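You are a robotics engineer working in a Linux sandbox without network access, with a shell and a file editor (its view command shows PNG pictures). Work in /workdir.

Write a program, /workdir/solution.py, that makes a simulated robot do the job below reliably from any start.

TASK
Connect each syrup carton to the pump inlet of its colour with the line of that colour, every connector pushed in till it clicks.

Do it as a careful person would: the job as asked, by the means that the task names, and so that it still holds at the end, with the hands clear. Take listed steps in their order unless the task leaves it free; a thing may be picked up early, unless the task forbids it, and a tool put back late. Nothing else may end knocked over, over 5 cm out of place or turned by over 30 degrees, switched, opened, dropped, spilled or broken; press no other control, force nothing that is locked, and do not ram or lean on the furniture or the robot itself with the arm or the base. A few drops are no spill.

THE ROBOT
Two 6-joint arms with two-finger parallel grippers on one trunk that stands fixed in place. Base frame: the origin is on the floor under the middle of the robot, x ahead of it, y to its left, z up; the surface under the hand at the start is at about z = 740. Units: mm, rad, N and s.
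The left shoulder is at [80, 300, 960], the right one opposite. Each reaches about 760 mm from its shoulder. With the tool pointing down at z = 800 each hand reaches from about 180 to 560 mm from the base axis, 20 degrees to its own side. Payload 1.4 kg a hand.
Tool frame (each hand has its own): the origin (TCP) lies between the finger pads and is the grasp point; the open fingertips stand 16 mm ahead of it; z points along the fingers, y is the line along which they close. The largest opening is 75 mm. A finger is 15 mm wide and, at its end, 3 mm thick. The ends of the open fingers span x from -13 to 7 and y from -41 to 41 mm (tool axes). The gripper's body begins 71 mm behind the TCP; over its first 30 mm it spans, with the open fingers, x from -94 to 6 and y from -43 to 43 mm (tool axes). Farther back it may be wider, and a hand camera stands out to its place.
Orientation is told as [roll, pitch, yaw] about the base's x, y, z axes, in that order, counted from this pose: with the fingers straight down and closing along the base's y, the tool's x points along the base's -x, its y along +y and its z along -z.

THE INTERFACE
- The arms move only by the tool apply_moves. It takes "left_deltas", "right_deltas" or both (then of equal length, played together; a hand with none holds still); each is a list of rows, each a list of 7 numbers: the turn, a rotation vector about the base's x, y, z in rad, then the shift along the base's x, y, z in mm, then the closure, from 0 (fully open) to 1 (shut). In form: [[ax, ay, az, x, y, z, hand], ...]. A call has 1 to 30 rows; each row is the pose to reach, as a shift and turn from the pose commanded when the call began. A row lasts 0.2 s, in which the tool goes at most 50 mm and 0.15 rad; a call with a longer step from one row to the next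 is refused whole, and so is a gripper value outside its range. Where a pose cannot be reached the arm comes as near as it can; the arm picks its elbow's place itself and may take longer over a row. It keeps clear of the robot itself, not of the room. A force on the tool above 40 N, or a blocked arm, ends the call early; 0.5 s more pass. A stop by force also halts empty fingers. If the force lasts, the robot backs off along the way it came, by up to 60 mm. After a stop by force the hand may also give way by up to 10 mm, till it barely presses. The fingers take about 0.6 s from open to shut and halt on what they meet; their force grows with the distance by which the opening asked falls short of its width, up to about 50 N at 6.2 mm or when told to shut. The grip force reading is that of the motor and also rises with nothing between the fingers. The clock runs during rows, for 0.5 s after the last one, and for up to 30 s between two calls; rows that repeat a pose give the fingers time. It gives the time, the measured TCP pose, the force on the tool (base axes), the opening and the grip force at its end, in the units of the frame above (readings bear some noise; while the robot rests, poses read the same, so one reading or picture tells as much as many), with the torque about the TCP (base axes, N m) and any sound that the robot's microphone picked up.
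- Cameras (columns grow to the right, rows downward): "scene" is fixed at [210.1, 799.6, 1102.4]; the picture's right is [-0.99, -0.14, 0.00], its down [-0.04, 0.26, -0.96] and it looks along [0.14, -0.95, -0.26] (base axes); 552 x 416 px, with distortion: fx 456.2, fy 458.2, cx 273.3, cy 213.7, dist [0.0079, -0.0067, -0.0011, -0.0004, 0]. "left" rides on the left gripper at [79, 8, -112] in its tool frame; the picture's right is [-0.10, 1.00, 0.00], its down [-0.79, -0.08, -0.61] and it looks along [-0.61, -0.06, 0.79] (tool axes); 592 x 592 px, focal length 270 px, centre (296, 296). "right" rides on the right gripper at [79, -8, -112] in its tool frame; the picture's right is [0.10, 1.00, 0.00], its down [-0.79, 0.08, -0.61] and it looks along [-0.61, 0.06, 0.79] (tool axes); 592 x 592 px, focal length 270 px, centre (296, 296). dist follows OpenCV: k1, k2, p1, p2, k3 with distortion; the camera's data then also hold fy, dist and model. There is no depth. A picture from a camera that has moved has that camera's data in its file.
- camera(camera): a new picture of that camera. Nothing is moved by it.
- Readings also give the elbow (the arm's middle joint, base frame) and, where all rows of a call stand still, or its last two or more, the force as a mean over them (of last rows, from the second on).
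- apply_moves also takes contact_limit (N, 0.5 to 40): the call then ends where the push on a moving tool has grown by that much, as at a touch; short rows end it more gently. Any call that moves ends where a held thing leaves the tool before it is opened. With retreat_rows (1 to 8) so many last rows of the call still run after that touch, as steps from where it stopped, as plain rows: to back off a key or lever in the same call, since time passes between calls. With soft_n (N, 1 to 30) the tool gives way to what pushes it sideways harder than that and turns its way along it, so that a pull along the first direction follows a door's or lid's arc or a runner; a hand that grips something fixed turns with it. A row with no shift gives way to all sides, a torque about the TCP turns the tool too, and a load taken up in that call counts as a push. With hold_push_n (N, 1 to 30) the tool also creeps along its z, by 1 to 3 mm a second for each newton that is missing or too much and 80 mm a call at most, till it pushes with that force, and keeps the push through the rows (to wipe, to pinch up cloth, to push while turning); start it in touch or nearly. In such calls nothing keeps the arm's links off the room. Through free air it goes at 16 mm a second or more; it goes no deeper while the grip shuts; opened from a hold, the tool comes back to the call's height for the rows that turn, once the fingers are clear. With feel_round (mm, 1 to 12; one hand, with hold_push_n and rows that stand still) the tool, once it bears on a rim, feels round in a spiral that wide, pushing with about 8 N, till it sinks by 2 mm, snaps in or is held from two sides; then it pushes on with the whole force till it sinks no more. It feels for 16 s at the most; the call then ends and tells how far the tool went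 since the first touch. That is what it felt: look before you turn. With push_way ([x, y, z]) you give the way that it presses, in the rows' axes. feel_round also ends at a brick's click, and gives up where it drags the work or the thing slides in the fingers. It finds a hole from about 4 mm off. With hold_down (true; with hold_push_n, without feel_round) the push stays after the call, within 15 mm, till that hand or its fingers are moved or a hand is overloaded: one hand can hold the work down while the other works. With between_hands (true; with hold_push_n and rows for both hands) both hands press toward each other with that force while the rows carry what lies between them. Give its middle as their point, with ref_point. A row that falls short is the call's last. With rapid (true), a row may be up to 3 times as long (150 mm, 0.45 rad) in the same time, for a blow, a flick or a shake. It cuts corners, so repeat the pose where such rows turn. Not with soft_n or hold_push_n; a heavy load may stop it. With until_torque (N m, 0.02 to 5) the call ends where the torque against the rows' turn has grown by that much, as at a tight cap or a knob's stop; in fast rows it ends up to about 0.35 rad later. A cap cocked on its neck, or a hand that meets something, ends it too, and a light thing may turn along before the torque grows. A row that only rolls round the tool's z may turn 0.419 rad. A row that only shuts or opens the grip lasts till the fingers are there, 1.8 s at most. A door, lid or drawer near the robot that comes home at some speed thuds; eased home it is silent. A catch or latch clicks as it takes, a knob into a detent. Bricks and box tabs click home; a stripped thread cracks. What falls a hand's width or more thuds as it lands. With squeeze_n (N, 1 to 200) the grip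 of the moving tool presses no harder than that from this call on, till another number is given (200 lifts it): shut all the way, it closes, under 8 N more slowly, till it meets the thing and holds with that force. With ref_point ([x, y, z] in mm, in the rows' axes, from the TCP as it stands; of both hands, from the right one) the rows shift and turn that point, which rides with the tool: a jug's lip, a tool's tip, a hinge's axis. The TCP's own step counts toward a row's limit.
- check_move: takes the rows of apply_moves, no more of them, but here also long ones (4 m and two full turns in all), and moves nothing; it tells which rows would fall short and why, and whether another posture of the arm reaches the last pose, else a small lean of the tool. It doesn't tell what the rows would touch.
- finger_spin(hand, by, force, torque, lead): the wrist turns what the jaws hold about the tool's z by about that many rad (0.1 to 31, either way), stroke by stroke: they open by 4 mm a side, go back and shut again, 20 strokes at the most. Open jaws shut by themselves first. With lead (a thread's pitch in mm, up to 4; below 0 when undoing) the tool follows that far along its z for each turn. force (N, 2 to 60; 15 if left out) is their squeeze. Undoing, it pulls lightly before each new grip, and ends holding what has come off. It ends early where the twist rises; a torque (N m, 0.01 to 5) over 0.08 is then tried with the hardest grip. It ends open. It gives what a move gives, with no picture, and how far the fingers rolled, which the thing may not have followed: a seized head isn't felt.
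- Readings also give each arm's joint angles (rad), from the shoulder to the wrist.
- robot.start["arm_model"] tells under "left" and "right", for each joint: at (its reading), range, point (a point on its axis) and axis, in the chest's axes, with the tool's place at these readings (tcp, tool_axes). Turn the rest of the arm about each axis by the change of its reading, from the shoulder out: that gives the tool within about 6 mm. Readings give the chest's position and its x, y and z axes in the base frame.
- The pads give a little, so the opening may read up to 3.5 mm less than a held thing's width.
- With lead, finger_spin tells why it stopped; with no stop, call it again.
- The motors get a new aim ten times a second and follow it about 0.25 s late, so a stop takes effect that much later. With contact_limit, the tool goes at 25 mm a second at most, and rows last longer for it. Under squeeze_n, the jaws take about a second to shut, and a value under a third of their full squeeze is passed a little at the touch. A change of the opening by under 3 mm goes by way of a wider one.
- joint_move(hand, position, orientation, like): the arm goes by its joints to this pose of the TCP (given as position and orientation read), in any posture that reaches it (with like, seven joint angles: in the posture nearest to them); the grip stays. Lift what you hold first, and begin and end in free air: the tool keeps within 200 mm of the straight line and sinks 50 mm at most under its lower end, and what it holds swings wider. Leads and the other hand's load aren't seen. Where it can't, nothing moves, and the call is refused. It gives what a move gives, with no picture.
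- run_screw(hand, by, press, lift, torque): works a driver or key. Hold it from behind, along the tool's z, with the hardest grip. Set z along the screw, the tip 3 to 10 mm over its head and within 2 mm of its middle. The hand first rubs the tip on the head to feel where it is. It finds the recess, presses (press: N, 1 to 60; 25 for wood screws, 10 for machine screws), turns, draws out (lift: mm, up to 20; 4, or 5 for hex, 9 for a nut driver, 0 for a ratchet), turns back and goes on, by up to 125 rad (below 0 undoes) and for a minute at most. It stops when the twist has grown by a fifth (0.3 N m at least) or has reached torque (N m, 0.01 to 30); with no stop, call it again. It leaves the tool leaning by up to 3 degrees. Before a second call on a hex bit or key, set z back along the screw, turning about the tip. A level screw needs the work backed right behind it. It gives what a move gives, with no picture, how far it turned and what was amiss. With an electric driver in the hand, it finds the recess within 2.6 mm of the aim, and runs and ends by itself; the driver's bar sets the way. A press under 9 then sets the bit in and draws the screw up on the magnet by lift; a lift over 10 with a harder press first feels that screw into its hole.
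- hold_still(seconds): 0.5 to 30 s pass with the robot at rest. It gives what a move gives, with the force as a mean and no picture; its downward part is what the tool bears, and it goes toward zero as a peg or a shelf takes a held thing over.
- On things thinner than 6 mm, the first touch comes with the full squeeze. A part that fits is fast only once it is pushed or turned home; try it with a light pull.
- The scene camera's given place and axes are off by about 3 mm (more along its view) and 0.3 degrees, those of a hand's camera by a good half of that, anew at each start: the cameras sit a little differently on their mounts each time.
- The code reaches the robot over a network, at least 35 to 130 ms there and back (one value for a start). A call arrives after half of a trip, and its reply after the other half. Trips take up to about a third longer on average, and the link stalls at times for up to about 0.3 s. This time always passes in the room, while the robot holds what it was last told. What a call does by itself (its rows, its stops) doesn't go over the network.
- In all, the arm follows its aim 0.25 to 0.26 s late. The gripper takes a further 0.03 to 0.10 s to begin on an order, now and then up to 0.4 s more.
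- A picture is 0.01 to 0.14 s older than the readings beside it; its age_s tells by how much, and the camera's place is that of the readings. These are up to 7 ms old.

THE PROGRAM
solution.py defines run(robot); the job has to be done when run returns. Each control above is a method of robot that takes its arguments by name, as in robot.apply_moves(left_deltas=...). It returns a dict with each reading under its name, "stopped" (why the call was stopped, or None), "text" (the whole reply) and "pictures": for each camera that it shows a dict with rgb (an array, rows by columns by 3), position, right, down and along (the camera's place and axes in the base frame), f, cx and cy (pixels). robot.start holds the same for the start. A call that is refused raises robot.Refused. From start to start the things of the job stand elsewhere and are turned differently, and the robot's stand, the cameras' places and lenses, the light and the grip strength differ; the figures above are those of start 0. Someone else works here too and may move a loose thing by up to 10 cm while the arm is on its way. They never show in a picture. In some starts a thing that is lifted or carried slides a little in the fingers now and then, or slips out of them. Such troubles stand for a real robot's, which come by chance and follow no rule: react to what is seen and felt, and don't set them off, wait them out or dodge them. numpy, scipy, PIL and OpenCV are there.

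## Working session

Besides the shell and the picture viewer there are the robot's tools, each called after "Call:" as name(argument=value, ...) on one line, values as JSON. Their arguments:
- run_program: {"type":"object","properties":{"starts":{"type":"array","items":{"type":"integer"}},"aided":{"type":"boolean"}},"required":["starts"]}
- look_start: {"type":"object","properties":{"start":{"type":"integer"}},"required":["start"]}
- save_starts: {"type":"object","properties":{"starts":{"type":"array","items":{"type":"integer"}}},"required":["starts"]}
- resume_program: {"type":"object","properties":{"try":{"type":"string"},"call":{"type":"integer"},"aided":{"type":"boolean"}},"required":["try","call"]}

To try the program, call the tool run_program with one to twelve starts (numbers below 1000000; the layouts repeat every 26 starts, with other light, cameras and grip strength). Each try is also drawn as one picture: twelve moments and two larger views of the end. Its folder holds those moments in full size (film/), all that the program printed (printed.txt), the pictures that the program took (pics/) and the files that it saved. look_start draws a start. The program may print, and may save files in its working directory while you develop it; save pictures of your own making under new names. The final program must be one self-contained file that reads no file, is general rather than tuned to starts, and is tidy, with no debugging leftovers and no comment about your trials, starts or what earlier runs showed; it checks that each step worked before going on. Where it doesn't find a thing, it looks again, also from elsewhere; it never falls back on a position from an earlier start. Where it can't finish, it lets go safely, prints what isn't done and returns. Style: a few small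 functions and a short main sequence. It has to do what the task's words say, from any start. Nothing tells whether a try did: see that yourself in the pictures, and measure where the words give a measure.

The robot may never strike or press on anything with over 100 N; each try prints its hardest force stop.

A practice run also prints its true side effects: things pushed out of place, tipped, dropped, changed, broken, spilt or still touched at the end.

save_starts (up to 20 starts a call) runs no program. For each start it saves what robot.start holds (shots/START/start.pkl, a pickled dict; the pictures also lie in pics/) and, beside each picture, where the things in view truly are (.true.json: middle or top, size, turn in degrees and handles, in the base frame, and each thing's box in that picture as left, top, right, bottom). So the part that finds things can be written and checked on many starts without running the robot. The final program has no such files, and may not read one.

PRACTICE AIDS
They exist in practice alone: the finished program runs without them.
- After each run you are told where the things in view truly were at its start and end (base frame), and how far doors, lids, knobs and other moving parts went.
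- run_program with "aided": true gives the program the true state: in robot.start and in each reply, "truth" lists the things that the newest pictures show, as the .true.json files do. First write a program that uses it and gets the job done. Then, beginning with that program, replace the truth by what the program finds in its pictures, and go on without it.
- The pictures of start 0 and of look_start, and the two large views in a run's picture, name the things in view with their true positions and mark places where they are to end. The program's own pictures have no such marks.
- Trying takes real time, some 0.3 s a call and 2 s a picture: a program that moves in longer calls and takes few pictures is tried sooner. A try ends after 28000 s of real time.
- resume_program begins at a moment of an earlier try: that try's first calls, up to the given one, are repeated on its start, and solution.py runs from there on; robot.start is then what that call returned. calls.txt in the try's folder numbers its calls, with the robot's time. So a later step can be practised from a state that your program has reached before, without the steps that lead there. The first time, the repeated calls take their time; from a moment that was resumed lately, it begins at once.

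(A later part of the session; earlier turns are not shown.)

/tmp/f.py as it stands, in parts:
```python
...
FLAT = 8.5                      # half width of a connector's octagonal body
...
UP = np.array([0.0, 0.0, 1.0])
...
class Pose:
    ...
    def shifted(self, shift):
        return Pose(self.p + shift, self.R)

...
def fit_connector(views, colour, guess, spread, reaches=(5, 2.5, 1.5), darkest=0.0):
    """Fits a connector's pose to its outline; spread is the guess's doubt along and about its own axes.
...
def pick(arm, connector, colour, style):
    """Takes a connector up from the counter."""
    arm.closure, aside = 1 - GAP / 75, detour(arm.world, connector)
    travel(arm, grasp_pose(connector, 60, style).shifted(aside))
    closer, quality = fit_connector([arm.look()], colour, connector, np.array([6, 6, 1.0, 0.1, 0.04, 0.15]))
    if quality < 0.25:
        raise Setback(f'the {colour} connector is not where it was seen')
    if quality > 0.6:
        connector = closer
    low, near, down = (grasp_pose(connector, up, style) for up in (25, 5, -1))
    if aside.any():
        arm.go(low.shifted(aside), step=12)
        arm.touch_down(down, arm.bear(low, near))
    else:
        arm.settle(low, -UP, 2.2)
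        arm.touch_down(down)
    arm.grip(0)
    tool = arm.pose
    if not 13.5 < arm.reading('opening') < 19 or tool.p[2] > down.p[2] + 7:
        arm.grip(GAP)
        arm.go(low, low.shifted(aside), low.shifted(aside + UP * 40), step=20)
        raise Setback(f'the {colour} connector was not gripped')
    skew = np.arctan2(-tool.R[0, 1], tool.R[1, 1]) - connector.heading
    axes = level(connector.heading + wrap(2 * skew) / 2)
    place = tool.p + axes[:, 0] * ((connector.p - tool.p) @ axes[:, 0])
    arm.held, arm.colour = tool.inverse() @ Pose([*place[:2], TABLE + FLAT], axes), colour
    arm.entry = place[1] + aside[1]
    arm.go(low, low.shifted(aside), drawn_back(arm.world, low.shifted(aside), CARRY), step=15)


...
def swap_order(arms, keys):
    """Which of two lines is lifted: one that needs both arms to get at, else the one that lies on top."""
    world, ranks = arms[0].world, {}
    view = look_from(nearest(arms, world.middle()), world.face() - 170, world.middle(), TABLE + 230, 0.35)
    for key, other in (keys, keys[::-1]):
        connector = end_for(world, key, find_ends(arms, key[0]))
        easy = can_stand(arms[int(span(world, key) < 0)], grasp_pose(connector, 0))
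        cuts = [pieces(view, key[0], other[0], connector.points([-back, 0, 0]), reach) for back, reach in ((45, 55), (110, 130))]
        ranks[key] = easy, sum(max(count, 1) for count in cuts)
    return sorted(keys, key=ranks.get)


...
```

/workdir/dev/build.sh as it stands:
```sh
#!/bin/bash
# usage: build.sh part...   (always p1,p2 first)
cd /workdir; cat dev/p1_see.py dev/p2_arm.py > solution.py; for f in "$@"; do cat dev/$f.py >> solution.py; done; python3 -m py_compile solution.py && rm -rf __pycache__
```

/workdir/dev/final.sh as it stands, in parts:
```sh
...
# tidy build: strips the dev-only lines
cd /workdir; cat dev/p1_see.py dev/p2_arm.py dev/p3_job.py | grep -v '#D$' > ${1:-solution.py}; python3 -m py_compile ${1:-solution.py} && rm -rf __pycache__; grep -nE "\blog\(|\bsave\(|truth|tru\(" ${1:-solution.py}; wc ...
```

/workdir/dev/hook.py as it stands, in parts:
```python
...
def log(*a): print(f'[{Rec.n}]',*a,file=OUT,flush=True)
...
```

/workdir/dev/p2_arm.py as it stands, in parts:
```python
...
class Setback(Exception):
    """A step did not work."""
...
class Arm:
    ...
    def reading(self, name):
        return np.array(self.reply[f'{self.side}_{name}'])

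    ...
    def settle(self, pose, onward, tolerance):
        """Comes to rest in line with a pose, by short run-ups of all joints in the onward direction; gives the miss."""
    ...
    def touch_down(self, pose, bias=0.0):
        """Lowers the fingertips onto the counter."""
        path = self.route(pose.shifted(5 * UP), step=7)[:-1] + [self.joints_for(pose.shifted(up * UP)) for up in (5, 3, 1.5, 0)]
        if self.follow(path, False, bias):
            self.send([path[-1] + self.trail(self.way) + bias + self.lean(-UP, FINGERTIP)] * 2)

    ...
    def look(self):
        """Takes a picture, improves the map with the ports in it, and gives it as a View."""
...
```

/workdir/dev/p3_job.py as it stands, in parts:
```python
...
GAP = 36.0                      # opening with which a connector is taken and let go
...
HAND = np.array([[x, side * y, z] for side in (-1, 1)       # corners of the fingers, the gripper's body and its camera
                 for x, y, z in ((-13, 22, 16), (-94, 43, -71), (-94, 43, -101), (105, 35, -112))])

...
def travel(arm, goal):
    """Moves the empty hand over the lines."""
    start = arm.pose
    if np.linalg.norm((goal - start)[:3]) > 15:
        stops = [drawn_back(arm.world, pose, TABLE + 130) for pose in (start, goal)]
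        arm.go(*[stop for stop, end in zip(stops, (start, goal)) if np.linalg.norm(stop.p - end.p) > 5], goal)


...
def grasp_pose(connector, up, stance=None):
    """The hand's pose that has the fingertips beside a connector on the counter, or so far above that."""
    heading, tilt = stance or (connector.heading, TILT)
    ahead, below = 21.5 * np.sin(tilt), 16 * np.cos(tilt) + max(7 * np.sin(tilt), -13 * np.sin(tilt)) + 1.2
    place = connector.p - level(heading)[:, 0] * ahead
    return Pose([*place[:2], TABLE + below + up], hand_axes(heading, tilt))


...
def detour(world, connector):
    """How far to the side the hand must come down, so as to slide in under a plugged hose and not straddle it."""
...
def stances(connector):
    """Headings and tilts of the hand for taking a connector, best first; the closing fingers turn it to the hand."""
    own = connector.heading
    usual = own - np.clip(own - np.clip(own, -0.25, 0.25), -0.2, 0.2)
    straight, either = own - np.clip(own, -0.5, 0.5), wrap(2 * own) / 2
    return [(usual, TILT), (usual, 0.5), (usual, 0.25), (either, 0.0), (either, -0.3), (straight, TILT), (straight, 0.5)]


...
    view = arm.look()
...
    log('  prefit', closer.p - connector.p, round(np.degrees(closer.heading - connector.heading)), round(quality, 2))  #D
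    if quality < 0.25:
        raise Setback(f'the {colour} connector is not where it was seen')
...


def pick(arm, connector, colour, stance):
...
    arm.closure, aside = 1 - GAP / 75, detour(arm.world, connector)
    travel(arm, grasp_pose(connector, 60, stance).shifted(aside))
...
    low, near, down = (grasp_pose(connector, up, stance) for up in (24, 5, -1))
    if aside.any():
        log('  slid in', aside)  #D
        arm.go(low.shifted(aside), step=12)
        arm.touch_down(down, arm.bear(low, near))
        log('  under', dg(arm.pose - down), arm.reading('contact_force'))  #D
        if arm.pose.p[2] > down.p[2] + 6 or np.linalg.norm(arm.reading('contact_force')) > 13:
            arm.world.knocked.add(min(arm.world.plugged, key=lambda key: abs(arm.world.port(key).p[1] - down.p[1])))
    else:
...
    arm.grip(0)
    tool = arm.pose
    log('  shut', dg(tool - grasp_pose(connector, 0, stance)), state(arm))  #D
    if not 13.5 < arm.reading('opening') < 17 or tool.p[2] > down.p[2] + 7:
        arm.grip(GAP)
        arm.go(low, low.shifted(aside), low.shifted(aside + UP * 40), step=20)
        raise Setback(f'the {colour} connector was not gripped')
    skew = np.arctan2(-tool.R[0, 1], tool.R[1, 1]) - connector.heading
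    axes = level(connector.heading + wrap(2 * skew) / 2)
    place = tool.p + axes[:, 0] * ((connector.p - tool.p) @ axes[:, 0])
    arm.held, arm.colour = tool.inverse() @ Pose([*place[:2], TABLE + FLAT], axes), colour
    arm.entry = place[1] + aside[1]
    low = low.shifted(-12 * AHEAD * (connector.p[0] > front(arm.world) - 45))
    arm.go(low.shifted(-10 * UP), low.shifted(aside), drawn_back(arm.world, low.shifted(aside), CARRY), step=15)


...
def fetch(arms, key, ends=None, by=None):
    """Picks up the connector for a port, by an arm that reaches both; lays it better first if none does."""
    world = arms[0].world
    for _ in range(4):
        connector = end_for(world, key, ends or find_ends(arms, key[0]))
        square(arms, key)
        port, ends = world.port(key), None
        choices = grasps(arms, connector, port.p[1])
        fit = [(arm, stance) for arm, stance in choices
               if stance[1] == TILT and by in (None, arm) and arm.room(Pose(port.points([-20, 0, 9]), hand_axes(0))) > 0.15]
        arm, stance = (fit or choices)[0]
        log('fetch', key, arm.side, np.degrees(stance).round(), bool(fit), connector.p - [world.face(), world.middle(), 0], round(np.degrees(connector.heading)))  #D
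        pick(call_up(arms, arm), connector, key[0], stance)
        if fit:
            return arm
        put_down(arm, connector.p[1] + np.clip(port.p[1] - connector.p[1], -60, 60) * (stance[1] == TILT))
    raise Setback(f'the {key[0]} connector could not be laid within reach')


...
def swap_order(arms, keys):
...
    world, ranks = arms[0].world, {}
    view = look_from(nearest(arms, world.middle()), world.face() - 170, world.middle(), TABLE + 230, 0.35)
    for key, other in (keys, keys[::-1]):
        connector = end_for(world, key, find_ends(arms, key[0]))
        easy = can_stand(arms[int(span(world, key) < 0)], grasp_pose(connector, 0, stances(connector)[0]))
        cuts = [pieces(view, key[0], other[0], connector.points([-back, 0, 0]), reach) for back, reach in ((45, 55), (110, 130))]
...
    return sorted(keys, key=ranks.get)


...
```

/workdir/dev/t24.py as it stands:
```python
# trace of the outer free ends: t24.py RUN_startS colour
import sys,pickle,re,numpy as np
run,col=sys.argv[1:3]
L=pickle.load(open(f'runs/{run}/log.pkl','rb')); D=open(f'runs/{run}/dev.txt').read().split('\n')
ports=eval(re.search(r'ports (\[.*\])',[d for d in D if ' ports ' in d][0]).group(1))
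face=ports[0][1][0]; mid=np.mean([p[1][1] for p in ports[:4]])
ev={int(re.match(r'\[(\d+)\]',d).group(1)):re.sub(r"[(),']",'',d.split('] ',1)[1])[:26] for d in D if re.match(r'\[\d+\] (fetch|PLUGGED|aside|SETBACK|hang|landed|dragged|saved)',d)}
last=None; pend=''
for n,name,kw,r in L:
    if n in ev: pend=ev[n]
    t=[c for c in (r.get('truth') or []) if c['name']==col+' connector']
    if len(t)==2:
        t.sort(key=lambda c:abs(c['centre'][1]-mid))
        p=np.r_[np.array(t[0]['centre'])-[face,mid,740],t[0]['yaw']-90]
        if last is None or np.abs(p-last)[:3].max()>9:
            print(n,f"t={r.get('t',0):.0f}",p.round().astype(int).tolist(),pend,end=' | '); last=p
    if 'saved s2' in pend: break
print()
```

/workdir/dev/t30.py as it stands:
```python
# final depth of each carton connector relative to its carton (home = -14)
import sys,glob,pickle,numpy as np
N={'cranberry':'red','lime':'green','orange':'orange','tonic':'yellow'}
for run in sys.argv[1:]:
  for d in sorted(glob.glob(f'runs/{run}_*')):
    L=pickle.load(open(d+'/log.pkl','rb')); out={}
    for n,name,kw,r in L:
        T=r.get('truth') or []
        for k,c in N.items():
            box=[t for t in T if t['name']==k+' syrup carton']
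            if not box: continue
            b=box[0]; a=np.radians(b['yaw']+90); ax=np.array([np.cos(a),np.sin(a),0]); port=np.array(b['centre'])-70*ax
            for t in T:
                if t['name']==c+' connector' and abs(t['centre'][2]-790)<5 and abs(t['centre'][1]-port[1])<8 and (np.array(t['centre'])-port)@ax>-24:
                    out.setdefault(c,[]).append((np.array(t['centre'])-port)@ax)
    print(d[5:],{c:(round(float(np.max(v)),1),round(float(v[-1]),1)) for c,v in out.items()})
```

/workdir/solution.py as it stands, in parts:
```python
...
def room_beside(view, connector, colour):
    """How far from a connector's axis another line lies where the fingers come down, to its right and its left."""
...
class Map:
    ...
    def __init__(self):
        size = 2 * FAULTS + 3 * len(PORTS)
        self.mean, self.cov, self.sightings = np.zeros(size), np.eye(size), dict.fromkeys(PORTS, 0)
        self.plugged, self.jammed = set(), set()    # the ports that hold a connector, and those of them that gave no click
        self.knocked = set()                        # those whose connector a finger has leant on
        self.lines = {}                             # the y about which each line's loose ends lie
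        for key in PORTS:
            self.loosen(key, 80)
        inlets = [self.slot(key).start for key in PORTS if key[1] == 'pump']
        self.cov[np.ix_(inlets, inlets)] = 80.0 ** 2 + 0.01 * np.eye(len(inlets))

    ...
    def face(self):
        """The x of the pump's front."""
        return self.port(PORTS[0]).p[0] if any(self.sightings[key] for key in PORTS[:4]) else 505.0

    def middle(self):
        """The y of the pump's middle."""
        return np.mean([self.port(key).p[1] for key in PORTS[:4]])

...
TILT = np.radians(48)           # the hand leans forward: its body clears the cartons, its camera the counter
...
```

View /workdir/v/a.png

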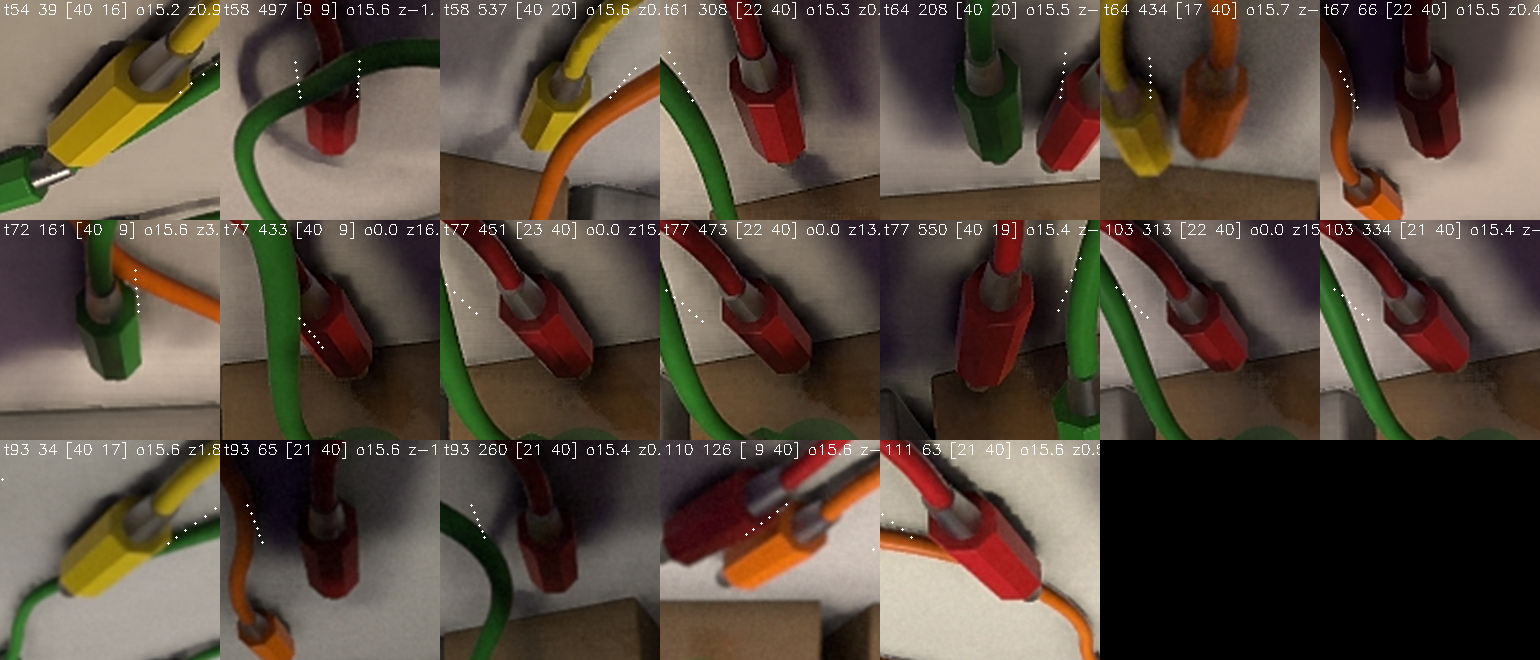

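```bash
cd /workdir; python3 - <<'E'
s=open('dev/p3_job.py').read()
def rep(a,b):
    global s
    assert s.count(a)==1,a
    s=s.replace(a,b)
rep('''def pick(arm, connector, colour, stance):
    """Takes a connector up from the counter."""
    arm.closure, aside = 1 - GAP / 75, detour(arm.world, connector)
    travel(arm, grasp_pose(connector, 60, stance).shifted(aside))
    closer, quality = fit_connector([arm.look()], colour, connector, np.array([6, 6, 1.0, 0.1, 0.04, 0.15]))
    log('  prefit', closer.p - connector.p, round(np.degrees(closer.heading - connector.heading)), round(quality, 2))  #D
    if quality < 0.25:
        raise Setback(f'the {colour} connector is not where it was seen')
    if quality > 0.6:
        connector = closer
    low, near, down = (grasp_pose(connector, up, stance) for up in (24, 5, -1))
    if aside.any():
''','''def look_again(arm, connector, colour):
    """Checks a connector's place from just above; gives it and how far out each finger may come down, right and left."""
    view = arm.look()
    closer, quality = fit_connector([view], colour, connector, np.array([6, 6, 1.0, 0.1, 0.04, 0.15]))
    log('  prefit', closer.p - connector.p, round(np.degrees(closer.heading - connector.heading)), round(quality, 2))  #D
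    if quality < 0.25:
        raise Setback(f'the {colour} connector is not where it was seen')
    connector = closer if quality > 0.6 else connector
    return connector, np.clip((room_beside(view, connector, colour) + FLAT - 3) / 2, FLAT, GAP / 2)


def pick(arm, connector, colour, stance):
    """Takes a connector up from the counter, with a fingertip between it and any line beside it."""
    arm.closure, aside = 1 - GAP / 75, detour(arm.world, connector)
    travel(arm, grasp_pose(connector, 60, stance).shifted(aside))
    connector, (right, left) = look_again(arm, connector, colour)
    low, near, down = (grasp_pose(connector, up, stance) for up in (24, 5, -1))
    if aside.any():
''')
rep('''        arm.settle(low, -UP, 2.2)
        arm.touch_down(down)
''','''        arm.closure, offset = float(1 - (right + left) / 75), connector.R[:, 1] * (left - right) / 2
        if right + left < GAP: log('  CROWDED', right, left)  #D
        arm.settle(low.shifted(offset), -UP, 2.2)
        arm.touch_down(down.shifted(offset))
''')
rep("if not 13.5 < arm.reading('opening') < 19 or","if not 13.5 < arm.reading('opening') < 17 or")
rep('''    """Which of two lines is lifted: one that needs both arms to get at, else the one that lies on top."""''',
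    '''    """Which of two lines is lifted: one that needs both arms to get at, else the one on top, else the less crowded."""''')
rep('''        ranks[key] = easy, sum(max(count, 1) for count in cuts)
        log('rank', key, easy, cuts)  #D
''','''        ranks[key] = easy, sum(max(count, 1) for count in cuts), -min(*room_beside(view, connector, key[0]), 30)
        log('rank', key, ranks[key], cuts)  #D
''')
open('dev/p3_job.py','w').write(s)
E
dev/build.sh hook p3_job tail
```

```text
(no output)
```

Call:
run_program(starts=[148,174,200,153,179,142,154,155], aided=true)

```text
start 148: the program ran to its end; ended at 565 s after 351 calls; force stops 2, the hardest at 40 N; side effects: none; picture: runs/036_start148/film.png
truly, at the start (base frame, mm): red syrup line middle [318.0, 191.0, 744.0]; red connector middle [432.0, 184.0, 748.0], turned 65.0 degrees; red connector middle [396.0, 108.0, 748.0], turned 65.0 degrees; green syrup line middle [383.0, -142.0, 744.0]; green connector middle [489.0, -101.0, 748.0], turned 90.0 degrees; green connector middle [488.0, -185.0, 748.0], turned 90.0 degrees; orange syrup line middle [331.0, 26.0, 744.0]; orange connector middle [408.0, -57.0, 748.0], turned 65.0 degrees; orange connector middle [444.0, 19.0, 748.0], turned 65.0 degrees; yellow syrup line middle [287.0, -356.0, 744.0]; yellow connector middle [399.0, -336.0, 748.0], turned 122.0 degrees; yellow connector middle [355.0, -265.0, 748.0], turned 122.0 degrees; napkin caddy middle [467.0, 432.0, 758.0], turned -90.0 degrees; orange syrup carton middle [602.0, -253.0, 820.0], turned -90.0 degrees; cranberry syrup carton middle [602.0, 225.0, 820.0], turned -90.0 degrees; tonic syrup carton middle [602.0, -365.0, 820.0], turned -90.0 degrees
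truly, at the end (base frame, mm): red syrup line middle [432.0, 90.0, 780.0]; red connector middle [519.0, 224.0, 790.0], turned 92.0 degrees; red connector middle [518.0, -42.0, 790.0], turned 90.0 degrees; green syrup line middle [415.0, 64.0, 772.0]; green connector middle [519.0, 115.0, 790.0], turned 91.0 degrees; green connector middle [518.0, 14.0, 790.0], turned 90.0 degrees; orange syrup line middle [415.0, -203.0, 770.0]; orange connector middle [519.0, -253.0, 790.0], turned 89.0 degrees; orange connector middle [518.0, -154.0, 790.0], turned 90.0 degrees; yellow syrup line middle [431.0, -230.0, 779.0]; yellow connector middle [518.0, -364.0, 790.0], turned 87.0 degrees; yellow connector middle [518.0, -98.0, 790.0], turned 91.0 degrees; valve sleeve middle [322.0, -572.0, 760.0], turned 90.0 degrees; napkin caddy middle [467.0, 432.0, 758.0], turned -90.0 degrees; valve piston middle [427.0, -572.0, 768.0], turned 90.0 degrees; valve sleeve middle [322.0, -627.0, 760.0], turned 90.0 degrees
All eight connectors clicked in.

start 174: the program ran to its end; ended at 541 s after 333 calls; force stops 0; side effects: none; picture: runs/036_start174/film.png
truly, at the start (base frame, mm): red syrup line middle [318.0, 191.0, 744.0]; red connector middle [432.0, 184.0, 748.0], turned 65.0 degrees; red connector middle [396.0, 108.0, 748.0], turned 65.0 degrees; green syrup line middle [383.0, -142.0, 744.0]; green connector middle [489.0, -101.0, 748.0], turned 90.0 degrees; green connector middle [488.0, -185.0, 748.0], turned 90.0 degrees; orange syrup line middle [331.0, 26.0, 744.0]; orange connector middle [408.0, -57.0, 748.0], turned 65.0 degrees; orange connector middle [444.0, 19.0, 748.0], turned 65.0 degrees; yellow syrup line middle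 [287.0, -356.0, 744.0]; yellow connector middle [399.0, -336.0, 748.0], turned 122.0 degrees; yellow connector middle [355.0, -265.0, 748.0], turned 122.0 degrees; napkin caddy middle [467.0, 432.0, 758.0], turned -90.0 degrees; cranberry syrup carton middle [602.0, 225.0, 820.0], turned -90.0 degrees; orange syrup carton middle [602.0, -253.0, 820.0], turned -90.0 degrees; lime syrup carton middle [577.0, 110.0, 820.0], turned -89.0 degrees
truly, at the end (base frame, mm): red syrup line middle [432.0, 91.0, 780.0]; red connector middle [519.0, 224.0, 790.0], turned 92.0 degrees; red connector middle [518.0, -41.0, 790.0], turned 89.0 degrees; green syrup line middle [415.0, 64.0, 771.0]; green connector middle [519.0, 114.0, 790.0], turned 91.0 degrees; green connector middle [518.0, 14.0, 790.0], turned 89.0 degrees; orange syrup line middle [415.0, -203.0, 770.0]; orange connector middle [519.0, -253.0, 790.0], turned 90.0 degrees; orange connector middle [518.0, -154.0, 790.0], turned 90.0 degrees; yellow syrup line middle [431.0, -231.0, 780.0]; yellow connector middle [519.0, -364.0, 790.0], turned 88.0 degrees; yellow connector middle [518.0, -99.0, 790.0], turned 92.0 degrees; napkin caddy middle [467.0, 432.0, 758.0], turned -90.0 degrees; valve sleeve middle [322.0, -572.0, 760.0], turned 90.0 degrees; valve piston middle [427.0, -572.0, 768.0], turned 90.0 degrees; valve sleeve middle [322.0, -627.0, 760.0], turned 90.0 degrees
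All eight connectors clicked in.

start 200: the program ran to its end; ended at 519 s after 324 calls; force stops 0; side effects: none; picture: runs/036_start200/film.png
truly, at the start (base frame, mm): red syrup line middle [318.0, 191.0, 744.0]; red connector middle [432.0, 185.0, 748.0], turned 65.0 degrees; red connector middle [396.0, 108.0, 748.0], turned 65.0 degrees; green syrup line middle [383.0, -142.0, 744.0]; green connector middle [489.0, -101.0, 748.0], turned 90.0 degrees; green connector middle [488.0, -185.0, 748.0], turned 90.0 degrees; orange syrup line middle [331.0, 26.0, 744.0]; orange connector middle [408.0, -57.0, 748.0], turned 65.0 degrees; orange connector middle [444.0, 19.0, 748.0], turned 65.0 degrees; yellow syrup line middle [287.0, -356.0, 744.0]; yellow connector middle [399.0, -336.0, 748.0], turned 122.0 degrees; yellow connector middle [355.0, -264.0, 748.0], turned 122.0 degrees; napkin caddy middle [467.0, 432.0, 758.0], turned -90.0 degrees; cranberry syrup carton middle [602.0, 225.0, 820.0], turned -90.0 degrees; orange syrup carton middle [602.0, -253.0, 820.0], turned -90.0 degrees; lime syrup carton middle [577.0, 110.0, 820.0], turned -89.0 degrees
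truly, at the end (base frame, mm): red syrup line middle [432.0, 90.0, 780.0]; red connector middle [519.0, 224.0, 790.0], turned 93.0 degrees; red connector middle [518.0, -42.0, 790.0], turned 90.0 degrees; green syrup line middle [415.0, 64.0, 771.0]; green connector middle [519.0, 115.0, 790.0], turned 91.0 degrees; green connector middle [518.0, 14.0, 789.0], turned 90.0 degrees; orange syrup line middle [415.0, -203.0, 770.0]; orange connector middle [519.0, -253.0, 789.0], turned 90.0 degrees; orange connector middle [518.0, -154.0, 790.0], turned 90.0 degrees; yellow syrup line middle [432.0, -231.0, 779.0]; yellow connector middle [519.0, -364.0, 790.0], turned 87.0 degrees; yellow connector middle [518.0, -98.0, 790.0], turned 92.0 degrees; napkin caddy middle [467.0, 432.0, 758.0], turned -90.0 degrees; valve sleeve middle [322.0, -572.0, 760.0], turned 90.0 degrees; valve piston middle [427.0, -572.0, 768.0], turned 90.0 degrees; valve sleeve middle [322.0, -627.0, 760.0], turned 90.0 degrees
All eight connectors clicked in.

start 153: the program ran to its end; ended at 537 s after 345 calls; force stops 2, the hardest at 40 N; side effects: none; picture: runs/036_start153/film.png
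truly, at the start (base frame, mm): red syrup line middle [255.0, 181.0, 743.0]; red connector middle [340.0, 257.0, 748.0], turned 110.0 degrees; red connector middle [369.0, 178.0, 748.0], turned 110.0 degrees; green syrup line middle [296.0, -84.0, 744.0]; green connector middle [379.0, -25.0, 748.0], turned 100.0 degrees; green connector middle [409.0, -75.0, 748.0], turned 115.0 degrees; orange syrup line middle [370.0, 73.0, 744.0]; orange connector middle [460.0, 3.0, 748.0], turned 74.0 degrees; orange connector middle [483.0, 84.0, 748.0], turned 74.0 degrees; yellow syrup line middle [270.0, -247.0, 743.0]; yellow connector middle [356.0, -307.0, 748.0], turned 77.0 degrees; yellow connector middle [374.0, -263.0, 748.0], turned 60.0 degrees; cranberry syrup carton middle [578.0, 276.0, 820.0], turned -90.0 degrees; napkin caddy middle [467.0, 482.0, 758.0], turned -90.0 degrees; lime syrup carton middle [602.0, 152.0, 820.0], turned -90.0 degrees; orange syrup carton middle [602.0, -203.0, 820.0], turned -90.0 degrees
truly, at the end (base frame, mm): red syrup line middle [431.0, 141.0, 779.0]; red connector middle [519.0, 275.0, 790.0], turned 92.0 degrees; red connector middle [518.0, 9.0, 790.0], turned 88.0 degrees; green syrup line middle [415.0, 108.0, 770.0]; green connector middle [519.0, 153.0, 789.0], turned 90.0 degrees; green connector middle [518.0, 64.0, 790.0], turned 90.0 degrees; orange syrup line middle [415.0, -153.0, 771.0]; orange connector middle [519.0, -203.0, 790.0], turned 90.0 degrees; orange connector middle [518.0, -104.0, 790.0], turned 90.0 degrees; yellow syrup line middle [432.0, -181.0, 780.0]; yellow connector middle [519.0, -314.0, 790.0], turned 88.0 degrees; yellow connector middle [518.0, -48.0, 790.0], turned 92.0 degrees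; valve sleeve middle [322.0, -522.0, 760.0], turned 90.0 degrees; valve piston middle [427.0, -522.0, 768.0], turned 90.0 degrees; valve sleeve middle [322.0, -577.0, 760.0], turned 90.0 degrees; napkin caddy middle [467.0, 482.0, 758.0], turned -90.0 degrees
the green connector is not where it was seen
All eight connectors clicked in.

start 179: the program ran to its end; ended at 523 s after 345 calls; force stops 1, the hardest at 40 N; side effects: none; picture: runs/036_start179/film.png
truly, at the start (base frame, mm): red syrup line middle [255.0, 181.0, 743.0]; red connector middle [340.0, 257.0, 748.0], turned 110.0 degrees; red connector middle [369.0, 178.0, 748.0], turned 110.0 degrees; green syrup line middle [296.0, -84.0, 744.0]; green connector middle [379.0, -25.0, 748.0], turned 100.0 degrees; green connector middle [409.0, -75.0, 748.0], turned 115.0 degrees; orange syrup line middle [370.0, 73.0, 744.0]; orange connector middle [460.0, 3.0, 748.0], turned 74.0 degrees; orange connector middle [483.0, 84.0, 748.0], turned 74.0 degrees; yellow syrup line middle [270.0, -247.0, 743.0]; yellow connector middle [356.0, -307.0, 748.0], turned 77.0 degrees; yellow connector middle [374.0, -263.0, 748.0], turned 60.0 degrees; lime syrup carton middle [602.0, 152.0, 820.0], turned -90.0 degrees; orange syrup carton middle [602.0, -203.0, 820.0], turned -90.0 degrees; cranberry syrup carton middle [578.0, 276.0, 820.0], turned -90.0 degrees
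truly, at the end (base frame, mm): red syrup line middle [432.0, 141.0, 780.0]; red connector middle [519.0, 275.0, 790.0], turned 92.0 degrees; red connector middle [518.0, 9.0, 790.0], turned 88.0 degrees; green syrup line middle [414.0, 107.0, 771.0]; green connector middle [517.0, 153.0, 790.0], turned 90.0 degrees; green connector middle [518.0, 64.0, 790.0], turned 90.0 degrees; orange syrup line middle [415.0, -153.0, 771.0]; orange connector middle [519.0, -203.0, 790.0], turned 90.0 degrees; orange connector middle [518.0, -104.0, 790.0], turned 90.0 degrees; yellow syrup line middle [431.0, -180.0, 780.0]; yellow connector middle [518.0, -313.0, 790.0], turned 87.0 degrees; yellow connector middle [518.0, -48.0, 790.0], turned 91.0 degrees; valve sleeve middle [322.0, -522.0, 760.0], turned 90.0 degrees; valve piston middle [427.0, -522.0, 768.0], turned 90.0 degrees; valve sleeve middle [322.0, -577.0, 760.0], turned 90.0 degrees; napkin caddy middle [467.0, 482.0, 758.0], turned -90.0 degrees
All eight connectors clicked in.

start 142: the program ran to its end; ended at 585 s after 374 calls; force stops 0; side effects: none; picture: runs/036_start142/film.png
truly, at the start (base frame, mm): red syrup line middle [341.0, 138.0, 746.0]; red connector middle [401.0, 228.0, 748.0], turned 123.0 degrees; red connector middle [448.0, 173.0, 749.0], turned 129.0 degrees; green syrup line middle [353.0, -44.0, 744.0]; green connector middle [461.0, -24.0, 748.0], turned 77.0 degrees; green connector middle [452.0, -104.0, 748.0], turned 80.0 degrees; orange syrup line middle [351.0, 79.0, 748.0]; orange connector middle [449.0, 45.0, 749.0], turned 93.0 degrees; orange connector middle [463.0, 109.0, 748.0], turned 88.0 degrees; yellow syrup line middle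 [330.0, -223.0, 744.0]; yellow connector middle [431.0, -276.0, 748.0], turned 84.0 degrees; yellow connector middle [440.0, -192.0, 748.0], turned 84.0 degrees; cranberry syrup carton middle [602.0, 275.0, 820.0], turned -90.0 degrees; napkin caddy middle [467.0, 482.0, 758.0], turned -90.0 degrees; orange syrup carton middle [602.0, -203.0, 820.0], turned -90.0 degrees; lime syrup carton middle [590.0, 157.0, 820.0], turned -95.0 degrees
truly, at the end (base frame, mm): red syrup line middle [432.0, 141.0, 780.0]; red connector middle [519.0, 274.0, 790.0], turned 92.0 degrees; red connector middle [518.0, 9.0, 790.0], turned 88.0 degrees; green syrup line middle [415.0, 108.0, 770.0]; green connector middle [519.0, 152.0, 790.0], turned 90.0 degrees; green connector middle [518.0, 64.0, 790.0], turned 90.0 degrees; orange syrup line middle [415.0, -153.0, 770.0]; orange connector middle [519.0, -203.0, 790.0], turned 90.0 degrees; orange connector middle [518.0, -104.0, 790.0], turned 90.0 degrees; yellow syrup line middle [431.0, -180.0, 779.0]; yellow connector middle [518.0, -314.0, 790.0], turned 86.0 degrees; yellow connector middle [518.0, -48.0, 790.0], turned 91.0 degrees; valve sleeve middle [322.0, -522.0, 760.0], turned 90.0 degrees; valve piston middle [427.0, -522.0, 768.0], turned 90.0 degrees; valve sleeve middle [322.0, -577.0, 760.0], turned 90.0 degrees; napkin caddy middle [467.0, 482.0, 758.0], turned -90.0 degrees
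a connector is out of reach
a connector is out of reach
All eight connectors clicked in.

start 154: the program ran to its end; ended at 511 s after 328 calls; force stops 0; side effects: none; picture: runs/036_start154/film.png
truly, at the start (base frame, mm): red syrup line middle [264.0, 164.0, 744.0]; red connector middle [373.0, 197.0, 748.0], turned 85.0 degrees; red connector middle [365.0, 113.0, 748.0], turned 85.0 degrees; green syrup line middle [255.0, -146.0, 744.0]; green connector middle [367.0, -127.0, 748.0], turned 78.0 degrees; green connector middle [350.0, -209.0, 748.0], turned 78.0 degrees; orange syrup line middle [315.0, 9.0, 744.0]; orange connector middle [422.0, -29.0, 748.0], turned 92.0 degrees; orange connector middle [419.0, 55.0, 748.0], turned 92.0 degrees; yellow syrup line middle [268.0, -346.0, 744.0]; yellow connector middle [370.0, -395.0, 748.0], turned 86.0 degrees; yellow connector middle [376.0, -311.0, 748.0], turned 86.0 degrees; napkin caddy middle [417.0, 382.0, 758.0], turned -90.0 degrees; orange syrup carton middle [552.0, -303.0, 820.0], turned -90.0 degrees; cranberry syrup carton middle [552.0, 175.0, 820.0], turned -90.0 degrees; tonic syrup carton middle [539.0, -417.0, 820.0], turned -90.0 degrees
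truly, at the end (base frame, mm): red syrup line middle [382.0, 41.0, 780.0]; red connector middle [469.0, 174.0, 790.0], turned 92.0 degrees; red connector middle [468.0, -92.0, 790.0], turned 89.0 degrees; green syrup line middle [365.0, 14.0, 771.0]; green connector middle [469.0, 64.0, 790.0], turned 90.0 degrees; green connector middle [468.0, -36.0, 790.0], turned 90.0 degrees; orange syrup line middle [365.0, -253.0, 770.0]; orange connector middle [468.0, -303.0, 790.0], turned 90.0 degrees; orange connector middle [468.0, -204.0, 790.0], turned 90.0 degrees; yellow syrup line middle [381.0, -282.0, 780.0]; yellow connector middle [468.0, -415.0, 790.0], turned 87.0 degrees; yellow connector middle [468.0, -149.0, 790.0], turned 91.0 degrees; napkin caddy middle [417.0, 382.0, 758.0], turned -90.0 degrees; tonic syrup carton middle [553.0, -417.0, 820.0], turned -90.0 degrees; orange syrup carton middle [553.0, -303.0, 820.0], turned -90.0 degrees; valve piston middle [377.0, -622.0, 768.0], turned 90.0 degrees
All eight connectors clicked in.

start 155: the program ran to its end; ended at 659 s after 402 calls; force stops 3, the hardest at 43 N; side effects: none; picture: runs/036_start155/film.png
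truly, at the start (base frame, mm): red syrup line middle [304.0, 210.0, 745.0]; red connector middle [419.0, 201.0, 748.0], turned 64.0 degrees; red connector middle [378.0, 125.0, 749.0], turned 64.0 degrees; green syrup line middle [301.0, -155.0, 746.0]; green connector middle [389.0, -74.0, 748.0], turned 114.0 degrees; green connector middle [409.0, -157.0, 748.0], turned 113.0 degrees; orange syrup line middle [365.0, 86.0, 744.0]; orange connector middle [443.0, 3.0, 748.0], turned 64.0 degrees; orange connector middle [479.0, 79.0, 748.0], turned 65.0 degrees; yellow syrup line middle [355.0, -260.0, 746.0]; yellow connector middle [440.0, -341.0, 748.0], turned 63.0 degrees; yellow connector middle [456.0, -276.0, 749.0], turned 58.0 degrees; napkin caddy middle [467.0, 432.0, 758.0], turned -90.0 degrees; cranberry syrup carton middle [602.0, 225.0, 820.0], turned -90.0 degrees; orange syrup carton middle [602.0, -253.0, 820.0], turned -90.0 degrees; lime syrup carton middle [602.0, 113.0, 820.0], turned -90.0 degrees
truly, at the end (base frame, mm): red syrup line middle [431.0, 90.0, 779.0]; red connector middle [519.0, 225.0, 790.0], turned 93.0 degrees; red connector middle [518.0, -41.0, 790.0], turned 89.0 degrees; green syrup line middle [416.0, 61.0, 768.0]; green connector middle [519.0, 113.0, 790.0], turned 91.0 degrees; green connector middle [518.0, 14.0, 790.0], turned 90.0 degrees; orange syrup line middle [414.0, -202.0, 770.0]; orange connector middle [516.0, -253.0, 790.0], turned 89.0 degrees; orange connector middle [519.0, -154.0, 790.0], turned 90.0 degrees; yellow syrup line middle [434.0, -236.0, 781.0]; yellow connector middle [519.0, -374.0, 790.0], turned 86.0 degrees; yellow connector middle [518.0, -98.0, 790.0], turned 92.0 degrees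; napkin caddy middle [467.0, 432.0, 758.0], turned -90.0 degrees; valve sleeve middle [322.0, -572.0, 760.0], turned 90.0 degrees; valve piston middle [427.0, -572.0, 768.0], turned 90.0 degrees; valve sleeve middle [322.0, -627.0, 760.0], turned 90.0 degrees
the red connector was not gripped
the red connector was not gripped
the red connector was not gripped
the red connector was not gripped
All eight connectors clicked in.
```

```bash
cd /workdir; for d in runs/036_*; do echo "== $d plugged=$(grep -c PLUGGED $d/dev.txt)"; grep -E "rank|CROWDED|SETBACK|RELAY|MISS|OPEN|Error|slid in" $d/dev.txt | cut -c1-130 | sed 's/np.float64//' | head -12; done; python3 dev/t30.py 036
```

```text
== runs/036_start142 plugged=8
[47] MISS ('yellow', 'carton') [([506.0, -315.0, 794.0], 0.0, 90), ([459.0, -211.0, 749.0], 17.0, 90)]
[95] rank ('orange', 'carton') (True, 2, -30) [0, 0]
[103] rank ('green', 'carton') (True, 2, -30) [0, 0]
[185] MISS ('green', 'pump') [([519.0, 152.0, 790.0], 0.0, 91), ([506.0, 61.0, 791.0], -1.0, 90)]
[297] SETBACK a connector is out of reach
[332] OPEN ('red', 'pump')
[337] SETBACK a connector is out of reach
[342] OPEN ('red', 'pump')
== runs/036_start148 plugged=8
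[86] MISS ('red', 'carton') [([508.0, 225.0, 790.0], -1.0, 89), ([434.0, 99.0, 749.0], -32.0, 90)]
[108] rank ('orange', 'carton') (True, 2, (-18.0)) [0, 0]
[113] rank ('green', 'carton') (True, 2, -30) [0, 0]
== runs/036_start153 plugged=8
[103] rank ('orange', 'carton') (True, 2, -30) [0, 0]
[114] rank ('green', 'carton') (True, 2, (-29.0)) [0, 0]
[153] SETBACK the green connector is not where it was seen
== runs/036_start154 plugged=8
[80] rank ('orange', 'carton') (True, 2, -30) [0, 0]
[84] rank ('green', 'carton') (True, 2, -30) [0, 0]
[275] MISS ('red', 'pump') [([469.0, 175.0, 790.0], 2.0, 90), ([455.0, -94.0, 796.0], -1.0, 89)]
== runs/036_start155 plugged=9
[78] rank ('orange', 'carton') (True, 2, -30) [0, 0]
[83] rank ('green', 'carton') (False, 2, -30) [0, 0]
[286] SETBACK the red connector was not gripped
[290]   slid in [0. 7. 0.]
[297] SETBACK the red connector was not gripped
[301]   slid in [0. 8. 0.]
[307] SETBACK the red connector was not gripped
[311]   slid in [0.  6.5 0. ]
[317] SETBACK the red connector was not gripped
[348] OPEN ('red', 'pump')
[367]   slid in [0.  6.4 0. ]
== runs/036_start174 plugged=8
[74] MISS ('red', 'carton') [([507.0, 224.0, 787.0], -2.0, 89), ([423.0, 100.0, 748.0], -35.0, 90)]
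[95] rank ('orange', 'carton') (True, 2, (-19.0)) [0, 0]
[100] rank ('green', 'carton') (True, 2, -30) [0, 0]
== runs/036_start179 plugged=8
[115] rank ('orange', 'carton') (True, 2, -30) [0, 0]
[118] rank ('green', 'carton') (True, 2, (-29.0)) [0, 0]
== runs/036_start200 plugged=8
[82] rank ('orange', 'carton') (True, 2, (-19.0)) [0, 0]
[87] rank ('green', 'carton') (True, 2, -30) [0, 0]
036_start142 {'yellow': (-15.0, -15.0), 'red': (-14.0, -14.0), 'green': (-14.0, -14.0), 'orange': (-14.0, -14.0)}
036_start148 {'yellow': (-14.0, -14.0), 'red': (-14.0, -14.0), 'orange': (-14.0, -14.0), 'green': (-14.0, -14.0)}
036_start153 {'yellow': (-14.0, -14.0), 'red': (-13.0, -13.0), 'green': (-14.0, -14.0), 'orange': (-13.0, -14.0)}
036_start154 {'yellow': (-15.0, -15.0), 'red': (-14.0, -14.0), 'green': (-14.0, -14.0), 'orange': (-14.0, -15.0)}
036_start155 {'yellow': (-14.0, -14.0), 'red': (-14.0, -14.0), 'orange': (-14.0, -14.0), 'green': (-13.0, -14.0)}
036_start174 {'yellow': (-14.0, -14.0), 'red': (-14.0, -14.0), 'orange': (-13.0, -13.0), 'green': (-14.0, -14.0)}
036_start179 {'yellow': (-14.0, -14.0), 'red': (-13.0, -13.0), 'green': (-15.0, -15.0), 'orange': (-13.0, -13.0)}
036_start200 {'yellow': (-14.0, -14.0), 'red': (-14.0, -14.0), 'orange': (-14.0, -14.0), 'green': (-14.0, -14.0)}
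```

```bash
cd /workdir; cp dev/p1_see.py dev/p1_036.py; cp dev/p3_job.py dev/p3_036.py; for s in 142 155; do echo "== $s"; python3 dev/t24.py 036_start$s red | cut -c1-1100; grep -E "aside|hooked|  left|fetch \('red', 'pump'\)|SETBACK|  under|PLUGGED" runs/036_start$s/dev.txt | cut -c1-170 | tail -n +3; done; awk -F'[][]' '$2>=283 && $2<=356' runs/036_start142/dev.txt | grep found | cut -c1-140
```

```text
== 142
0 t=0 [-84, 188, 9, 39]  | 73 t=110 [-74, 182, 11, 25] fetch red carton left [21. | 74 t=111 [-51, 170, 11, -8] fetch red carton left [21. | 76 t=114 [-51, 198, 11, -29] dragged [[480.0 361.0 834. | 78 t=116 [-61, 216, 9, -5] dragged [[480.0 361.0 834. | 114 t=179 [-57, 202, 10, -13] fetch orange carton right  | 115 t=184 [-71, 128, 8, -40] hang t=184 p=[ 405.7 -289. | 125 t=199 [-70, 128, 92, -27] fetch red pump left [-28.  | 126 t=201 [-61, 228, 67, 0] fetch red pump left [-28.  | 127 t=202 [-32, 228, 10, 0] fetch red pump left [-28.  | 129 t=207 [-13, 222, 15, 1] fetch red pump left [-28.  | 
[117] aside ('red', 'carton') -74 -90 -39
[117] fetch ('red', 'pump') left [-28.  48.] True [-73.8 134.9 748.1] -39
[131]   hooked [6.8 4.3 0.3] [([519.0, 275.0, 790.0], 0.0, 90), ([518.0, 206.0, 749.0], 1.0, 89)]
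[133]   left [([519.0, 275.0, 790.0], 0.0, 90), ([518.0, 206.0, 748.0], 2.0, 90)]
[135] aside ('red', 'carton') -15 4 0
[162] PLUGGED ('green', 'carton') True 253.9 [([519.0, 152.0, 790.0], 0.0, 91), ([443.0, -2.0, 748.0], -40.0, 90)]
[202] PLUGGED ('green', 'pump') True 315.6 [([519.0, 152.0, 790.0], 0.0, 91), ([518.0, 64.0, 789.0], 0.0, 91)]
[219] aside ('yellow', 'carton') -63 -51 21
[234]   hooked [ 3.9 -1.9 -1.8] [([518.0, -315.0, 790.0], 0.0, 89), ([506.0, -256.0, 748.0], -1.0, 90)]
[236]   left [([518.0, -315.0, 790.0], 0.0, 89), ([506.0, -255.0, 749.0], -3.0, 89)]
[238] aside ('yellow', 'carton') -24 1 -1
[270] PLUGGED ('orange', 'carton') True 426.5 [([519.0, -203.0, 790.0], 0.0, 89), ([426.0, -37.0, 748.0], 50.0, 90)]
[294] PLUGGED ('orange', 'pump') True 463.3 [([519.0, -203.0, 790.0], 0.0, 89), ([518.0, -104.0, 790.0], 0.0, 91)]
[297] SETBACK a connector is out of reach
[328] PLUGGED ('yellow', 'pump') True 516.2 [([518.0, -314.0, 790.0], -4.0, 90), ([518.0, -48.0, 790.0], 1.0, 90)]
[337] SETBACK a connector is out of reach
[347] fetch ('red', 'pump') left [ 1. 48.] True [-16.2 227.8 748.3] 1
[373] PLUGGED ('red', 'pump') True 581.8 [([519.0, 274.0, 790.0], 2.0, 90), ([518.0, 9.0, 790.0], -2.0, 91)]
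== 155
0 t=0 [-167, 194, 9, -26]  | 61 t=94 [-149, 198, 10, -29] dragged [[474.0 308.0 831. | 64 t=98 [-158, 183, 10, -48] dragged [[474.0 308.0 831. | 141 t=229 [-167, 162, 11, -60] fetch orange carton right  | 142 t=231 [-176, 98, 9, -75] fetch orange carton right  | 143 t=233 [-150, 30, 9, -82] fetch orange carton right  | 145 t=236 [-136, 15, 9, -82] fetch orange carton right  | 166 t=270 [-131, 29, 10, -78] fetch orange pump right [4 | 167 t=272 [-132, 34, 98, -64] fetch orange pump right [4 | 168 t=274 [-140, -48, 98, -96] fetch orange pump right [4 | 169 t=276 [-40, 208, 8, 6] fetch orange pump right [4 | 203 t=337 [-70, 212, 88, 6] fetch red pump left [ 6. 4 | 204 t=338 [-82, 247, 64, 1] fetch red pump left [ 6. 4 | 205 t=340 [-49, 242, 13, 0] fetch red pump left [ 6. 4 | 206 t=343 [-32, 236, 14, 1] fetch red pump left [ 6. 4 | 
[114] aside ('yellow', 'carton') -42 -59 20
[127]   hooked [ 6.6 -2.7 -0.3] [([519.0, -375.0, 790.0], -2.0, 91), ([510.0, -306.0, 748.0], -1.0, 90)]
[129]   left [([519.0, -375.0, 790.0], -2.0, 91), ([510.0, -306.0, 749.0], -2.0, 89)]
[131] aside ('yellow', 'carton') -22 2 -2
[156] PLUGGED ('orange', 'carton') True 255.4 [([516.0, -253.0, 790.0], -2.0, 90), ([452.0, 15.0, 749.0], 56.0, 90)]
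[182] PLUGGED ('orange', 'pump') True 297.9 [([516.0, -253.0, 790.0], -1.0, 90), ([519.0, -154.0, 790.0], 0.0, 90)]
[195] aside ('red', 'carton') -28 -23 6
[195] fetch ('red', 'pump') left [ 6. 48.] True [-28.6 211.2 748.3] 6
[208]   hooked [ 6.2  1.3 -0.3] [([519.0, 225.0, 790.0], 1.0, 91), ([514.0, 167.0, 748.0], 1.0, 89)]
[210]   left [([519.0, 225.0, 790.0], 1.0, 91), ([516.0, 163.0, 749.0], 18.0, 89)]
[214] aside ('red', 'carton') -17 0 17
[245] PLUGGED ('green', 'carton') True 404.9 [([519.0, 114.0, 790.0], 0.0, 89), ([437.0, -51.0, 748.0], -42.0, 90)]
[270] PLUGGED ('green', 'pump') True 447.4 [([519.0, 114.0, 790.0], 0.0, 89), ([518.0, 14.0, 790.0], 0.0, 90)]
[273] fetch ('red', 'pump') left [14. 48.] True [-16.8 234.7 748. ] 18
[286] SETBACK the red connector was not gripped
[288] fetch ('red', 'pump') left [14. 48.] True [-17.5 233.3 747.9] 15
[294]   under [ 9.6  2.3 36.2  0.5 -5.2  4. ] [-27.8   7.8  23.9]
[297] SETBACK the red connector was not gripped
[299] fetch ('red', 'pump') left [14. 48.] True [-16.1 232.4 748. ] 15
[304]   under [ 5.9  7.2 40.5  0.9 -5.   5. ] [-5.   0.3  3.3]
[307] SETBACK the red connector was not gripped
[309] fetch ('red', 'pump') left [14. 48.] True [-16.  233.9 748.1] 15
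[314]   under [ 6.2  2.3 41.1  0.5 -4.5  3.4] [-6.1  1.4  4. ]
[317] SETBACK the red connector was not gripped
[344] PLUGGED ('yellow', 'pump') True 563.7 [([519.0, -374.0, 790.0], -4.0, 91), ([518.0, -98.0, 790.0], 2.0, 90)]
[363] PLUGGED ('green', 'carton') True 597.2 [([519.0, 113.0, 790.0], 1.0, 89), ([518.0, 14.0, 790.0], 0.0, 90)]
[365] fetch ('red', 'pump') left [ 0. 48.] True [-15.4 233.9 747.9] 17
[374]   under [-3.   2.4 -2.6  0.4  0.7  0.1] [-4.4  1.1  4.5]
[393] PLUGGED ('red', 'pump') True 642.6 [([519.0, 225.0, 790.0], 3.0, 90), ([518.0, -41.0, 790.0], -1.0, 90)]
[297]   found red [([514.0, 216.0], 0, 0.96)]
[300]   found yellow [([504.0, -248.0], -1, 1.0)]
[337]   found red [([515.0, 215.0], 1, 0.96)]
[347]   found red [([514.0, 215.0], 1, 0.96)]
```

```bash
cd /workdir; python3 - <<'E'
s=open('dev/p3_job.py').read()
def rep(a,b):
    global s
    assert s.count(a)==1,a
    s=s.replace(a,b)
rep("((-13, 22, 16), (-94, 43, -71), (-94, 43, -101), (105, 35, -112))","((-13, 22, 16), (-106, 43, -71), (-106, 43, -101), (105, 35, -112))")
rep('''    heading, tilt = stance or (connector.heading, TILT)
    ahead, below = 21.5 * np.sin(tilt), 16''','''    heading, tilt, back = stance or (connector.heading, TILT, 0)
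    ahead, below = 21.5 * np.sin(tilt) + back, 16''')
rep('''    """Headings and tilts of the hand for taking a connector, best first; the closing fingers turn it to the hand."""''',
    '''    """The hand's heading, tilt and setback in mm for taking a connector, best first; the closing fingers turn it.'''.replace('setback','shift back')+'"""')
rep('''    return [(usual, TILT), (usual, 0.5), (usual, 0.25), (either, 0.0), (either, -0.3), (straight, TILT), (straight, 0.5)]''',
'''    return [(usual, TILT, 0), (usual, 0.5, 0), (usual, 0.25, 0), (either, 0.0, 0), (either, -0.3, 0),
            (straight, TILT, 0), (usual, TILT, 5), (straight, TILT, 5), (straight, 0.5, 0), (straight, TILT, 9)]''')
rep('''        raise Setback(f'the {colour} connector was not gripped')
''','''        arm.world.fumbles += 1
        raise Setback(f'the {colour} connector was not gripped')
    arm.world.fumbles = 0
''')
rep('''        arm, stance = (fit or choices)[0]
''','''        choices = [choice for choice in fit or choices if choice[0] is (fit or choices)[0][0]]
        arm, stance = choices[world.fumbles % len(choices)]
''')
rep("np.degrees(stance).round(), bool(fit)","np.degrees(stance[:2]).round(), stance[2], bool(fit)")
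open('dev/p3_job.py','w').write(s)
s=open('dev/p1_see.py').read()
rep('''        self.lines = {}                             # the y about which each line's loose ends lie
''','''        self.lines = {}                             # the y about which each line's loose ends lie
        self.fumbles = 0                            # failed grips in a row; each is followed by another stance
''')
open('dev/p1_see.py','w').write(s)
E
cat > dev/e35.py <<'E'
_order=swap_order
def swap_order(arms,keys):
    order=_order(arms,keys); w=arms[0].world
    if abs(w.middle()+70)<15 and w.face()>510 and abs(w.lines['green']+143)<20: log('FORCED'); return sorted(order,key=lambda k:k[0]!='orange')
    return order
E
dev/build.sh hook p3_job e35 tail; grep -n "def stances" -A8 solution.py
```

```text
1011:def stances(connector):
1012-    """The hand's heading, tilt and shift back in mm for taking a connector, best first; the closing fingers turn it."""
1013-    own = connector.heading
1014-    usual = own - np.clip(own - np.clip(own, -0.25, 0.25), -0.2, 0.2)
1015-    straight, either = own - np.clip(own, -0.5, 0.5), wrap(2 * own) / 2
1016-    return [(usual, TILT, 0), (usual, 0.5, 0), (usual, 0.25, 0), (either, 0.0, 0), (either, -0.3, 0),
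1017-            (straight, TILT, 0), (usual, TILT, 5), (straight, TILT, 5), (straight, 0.5, 0), (straight, TILT, 9)]
1018-
1019-
```

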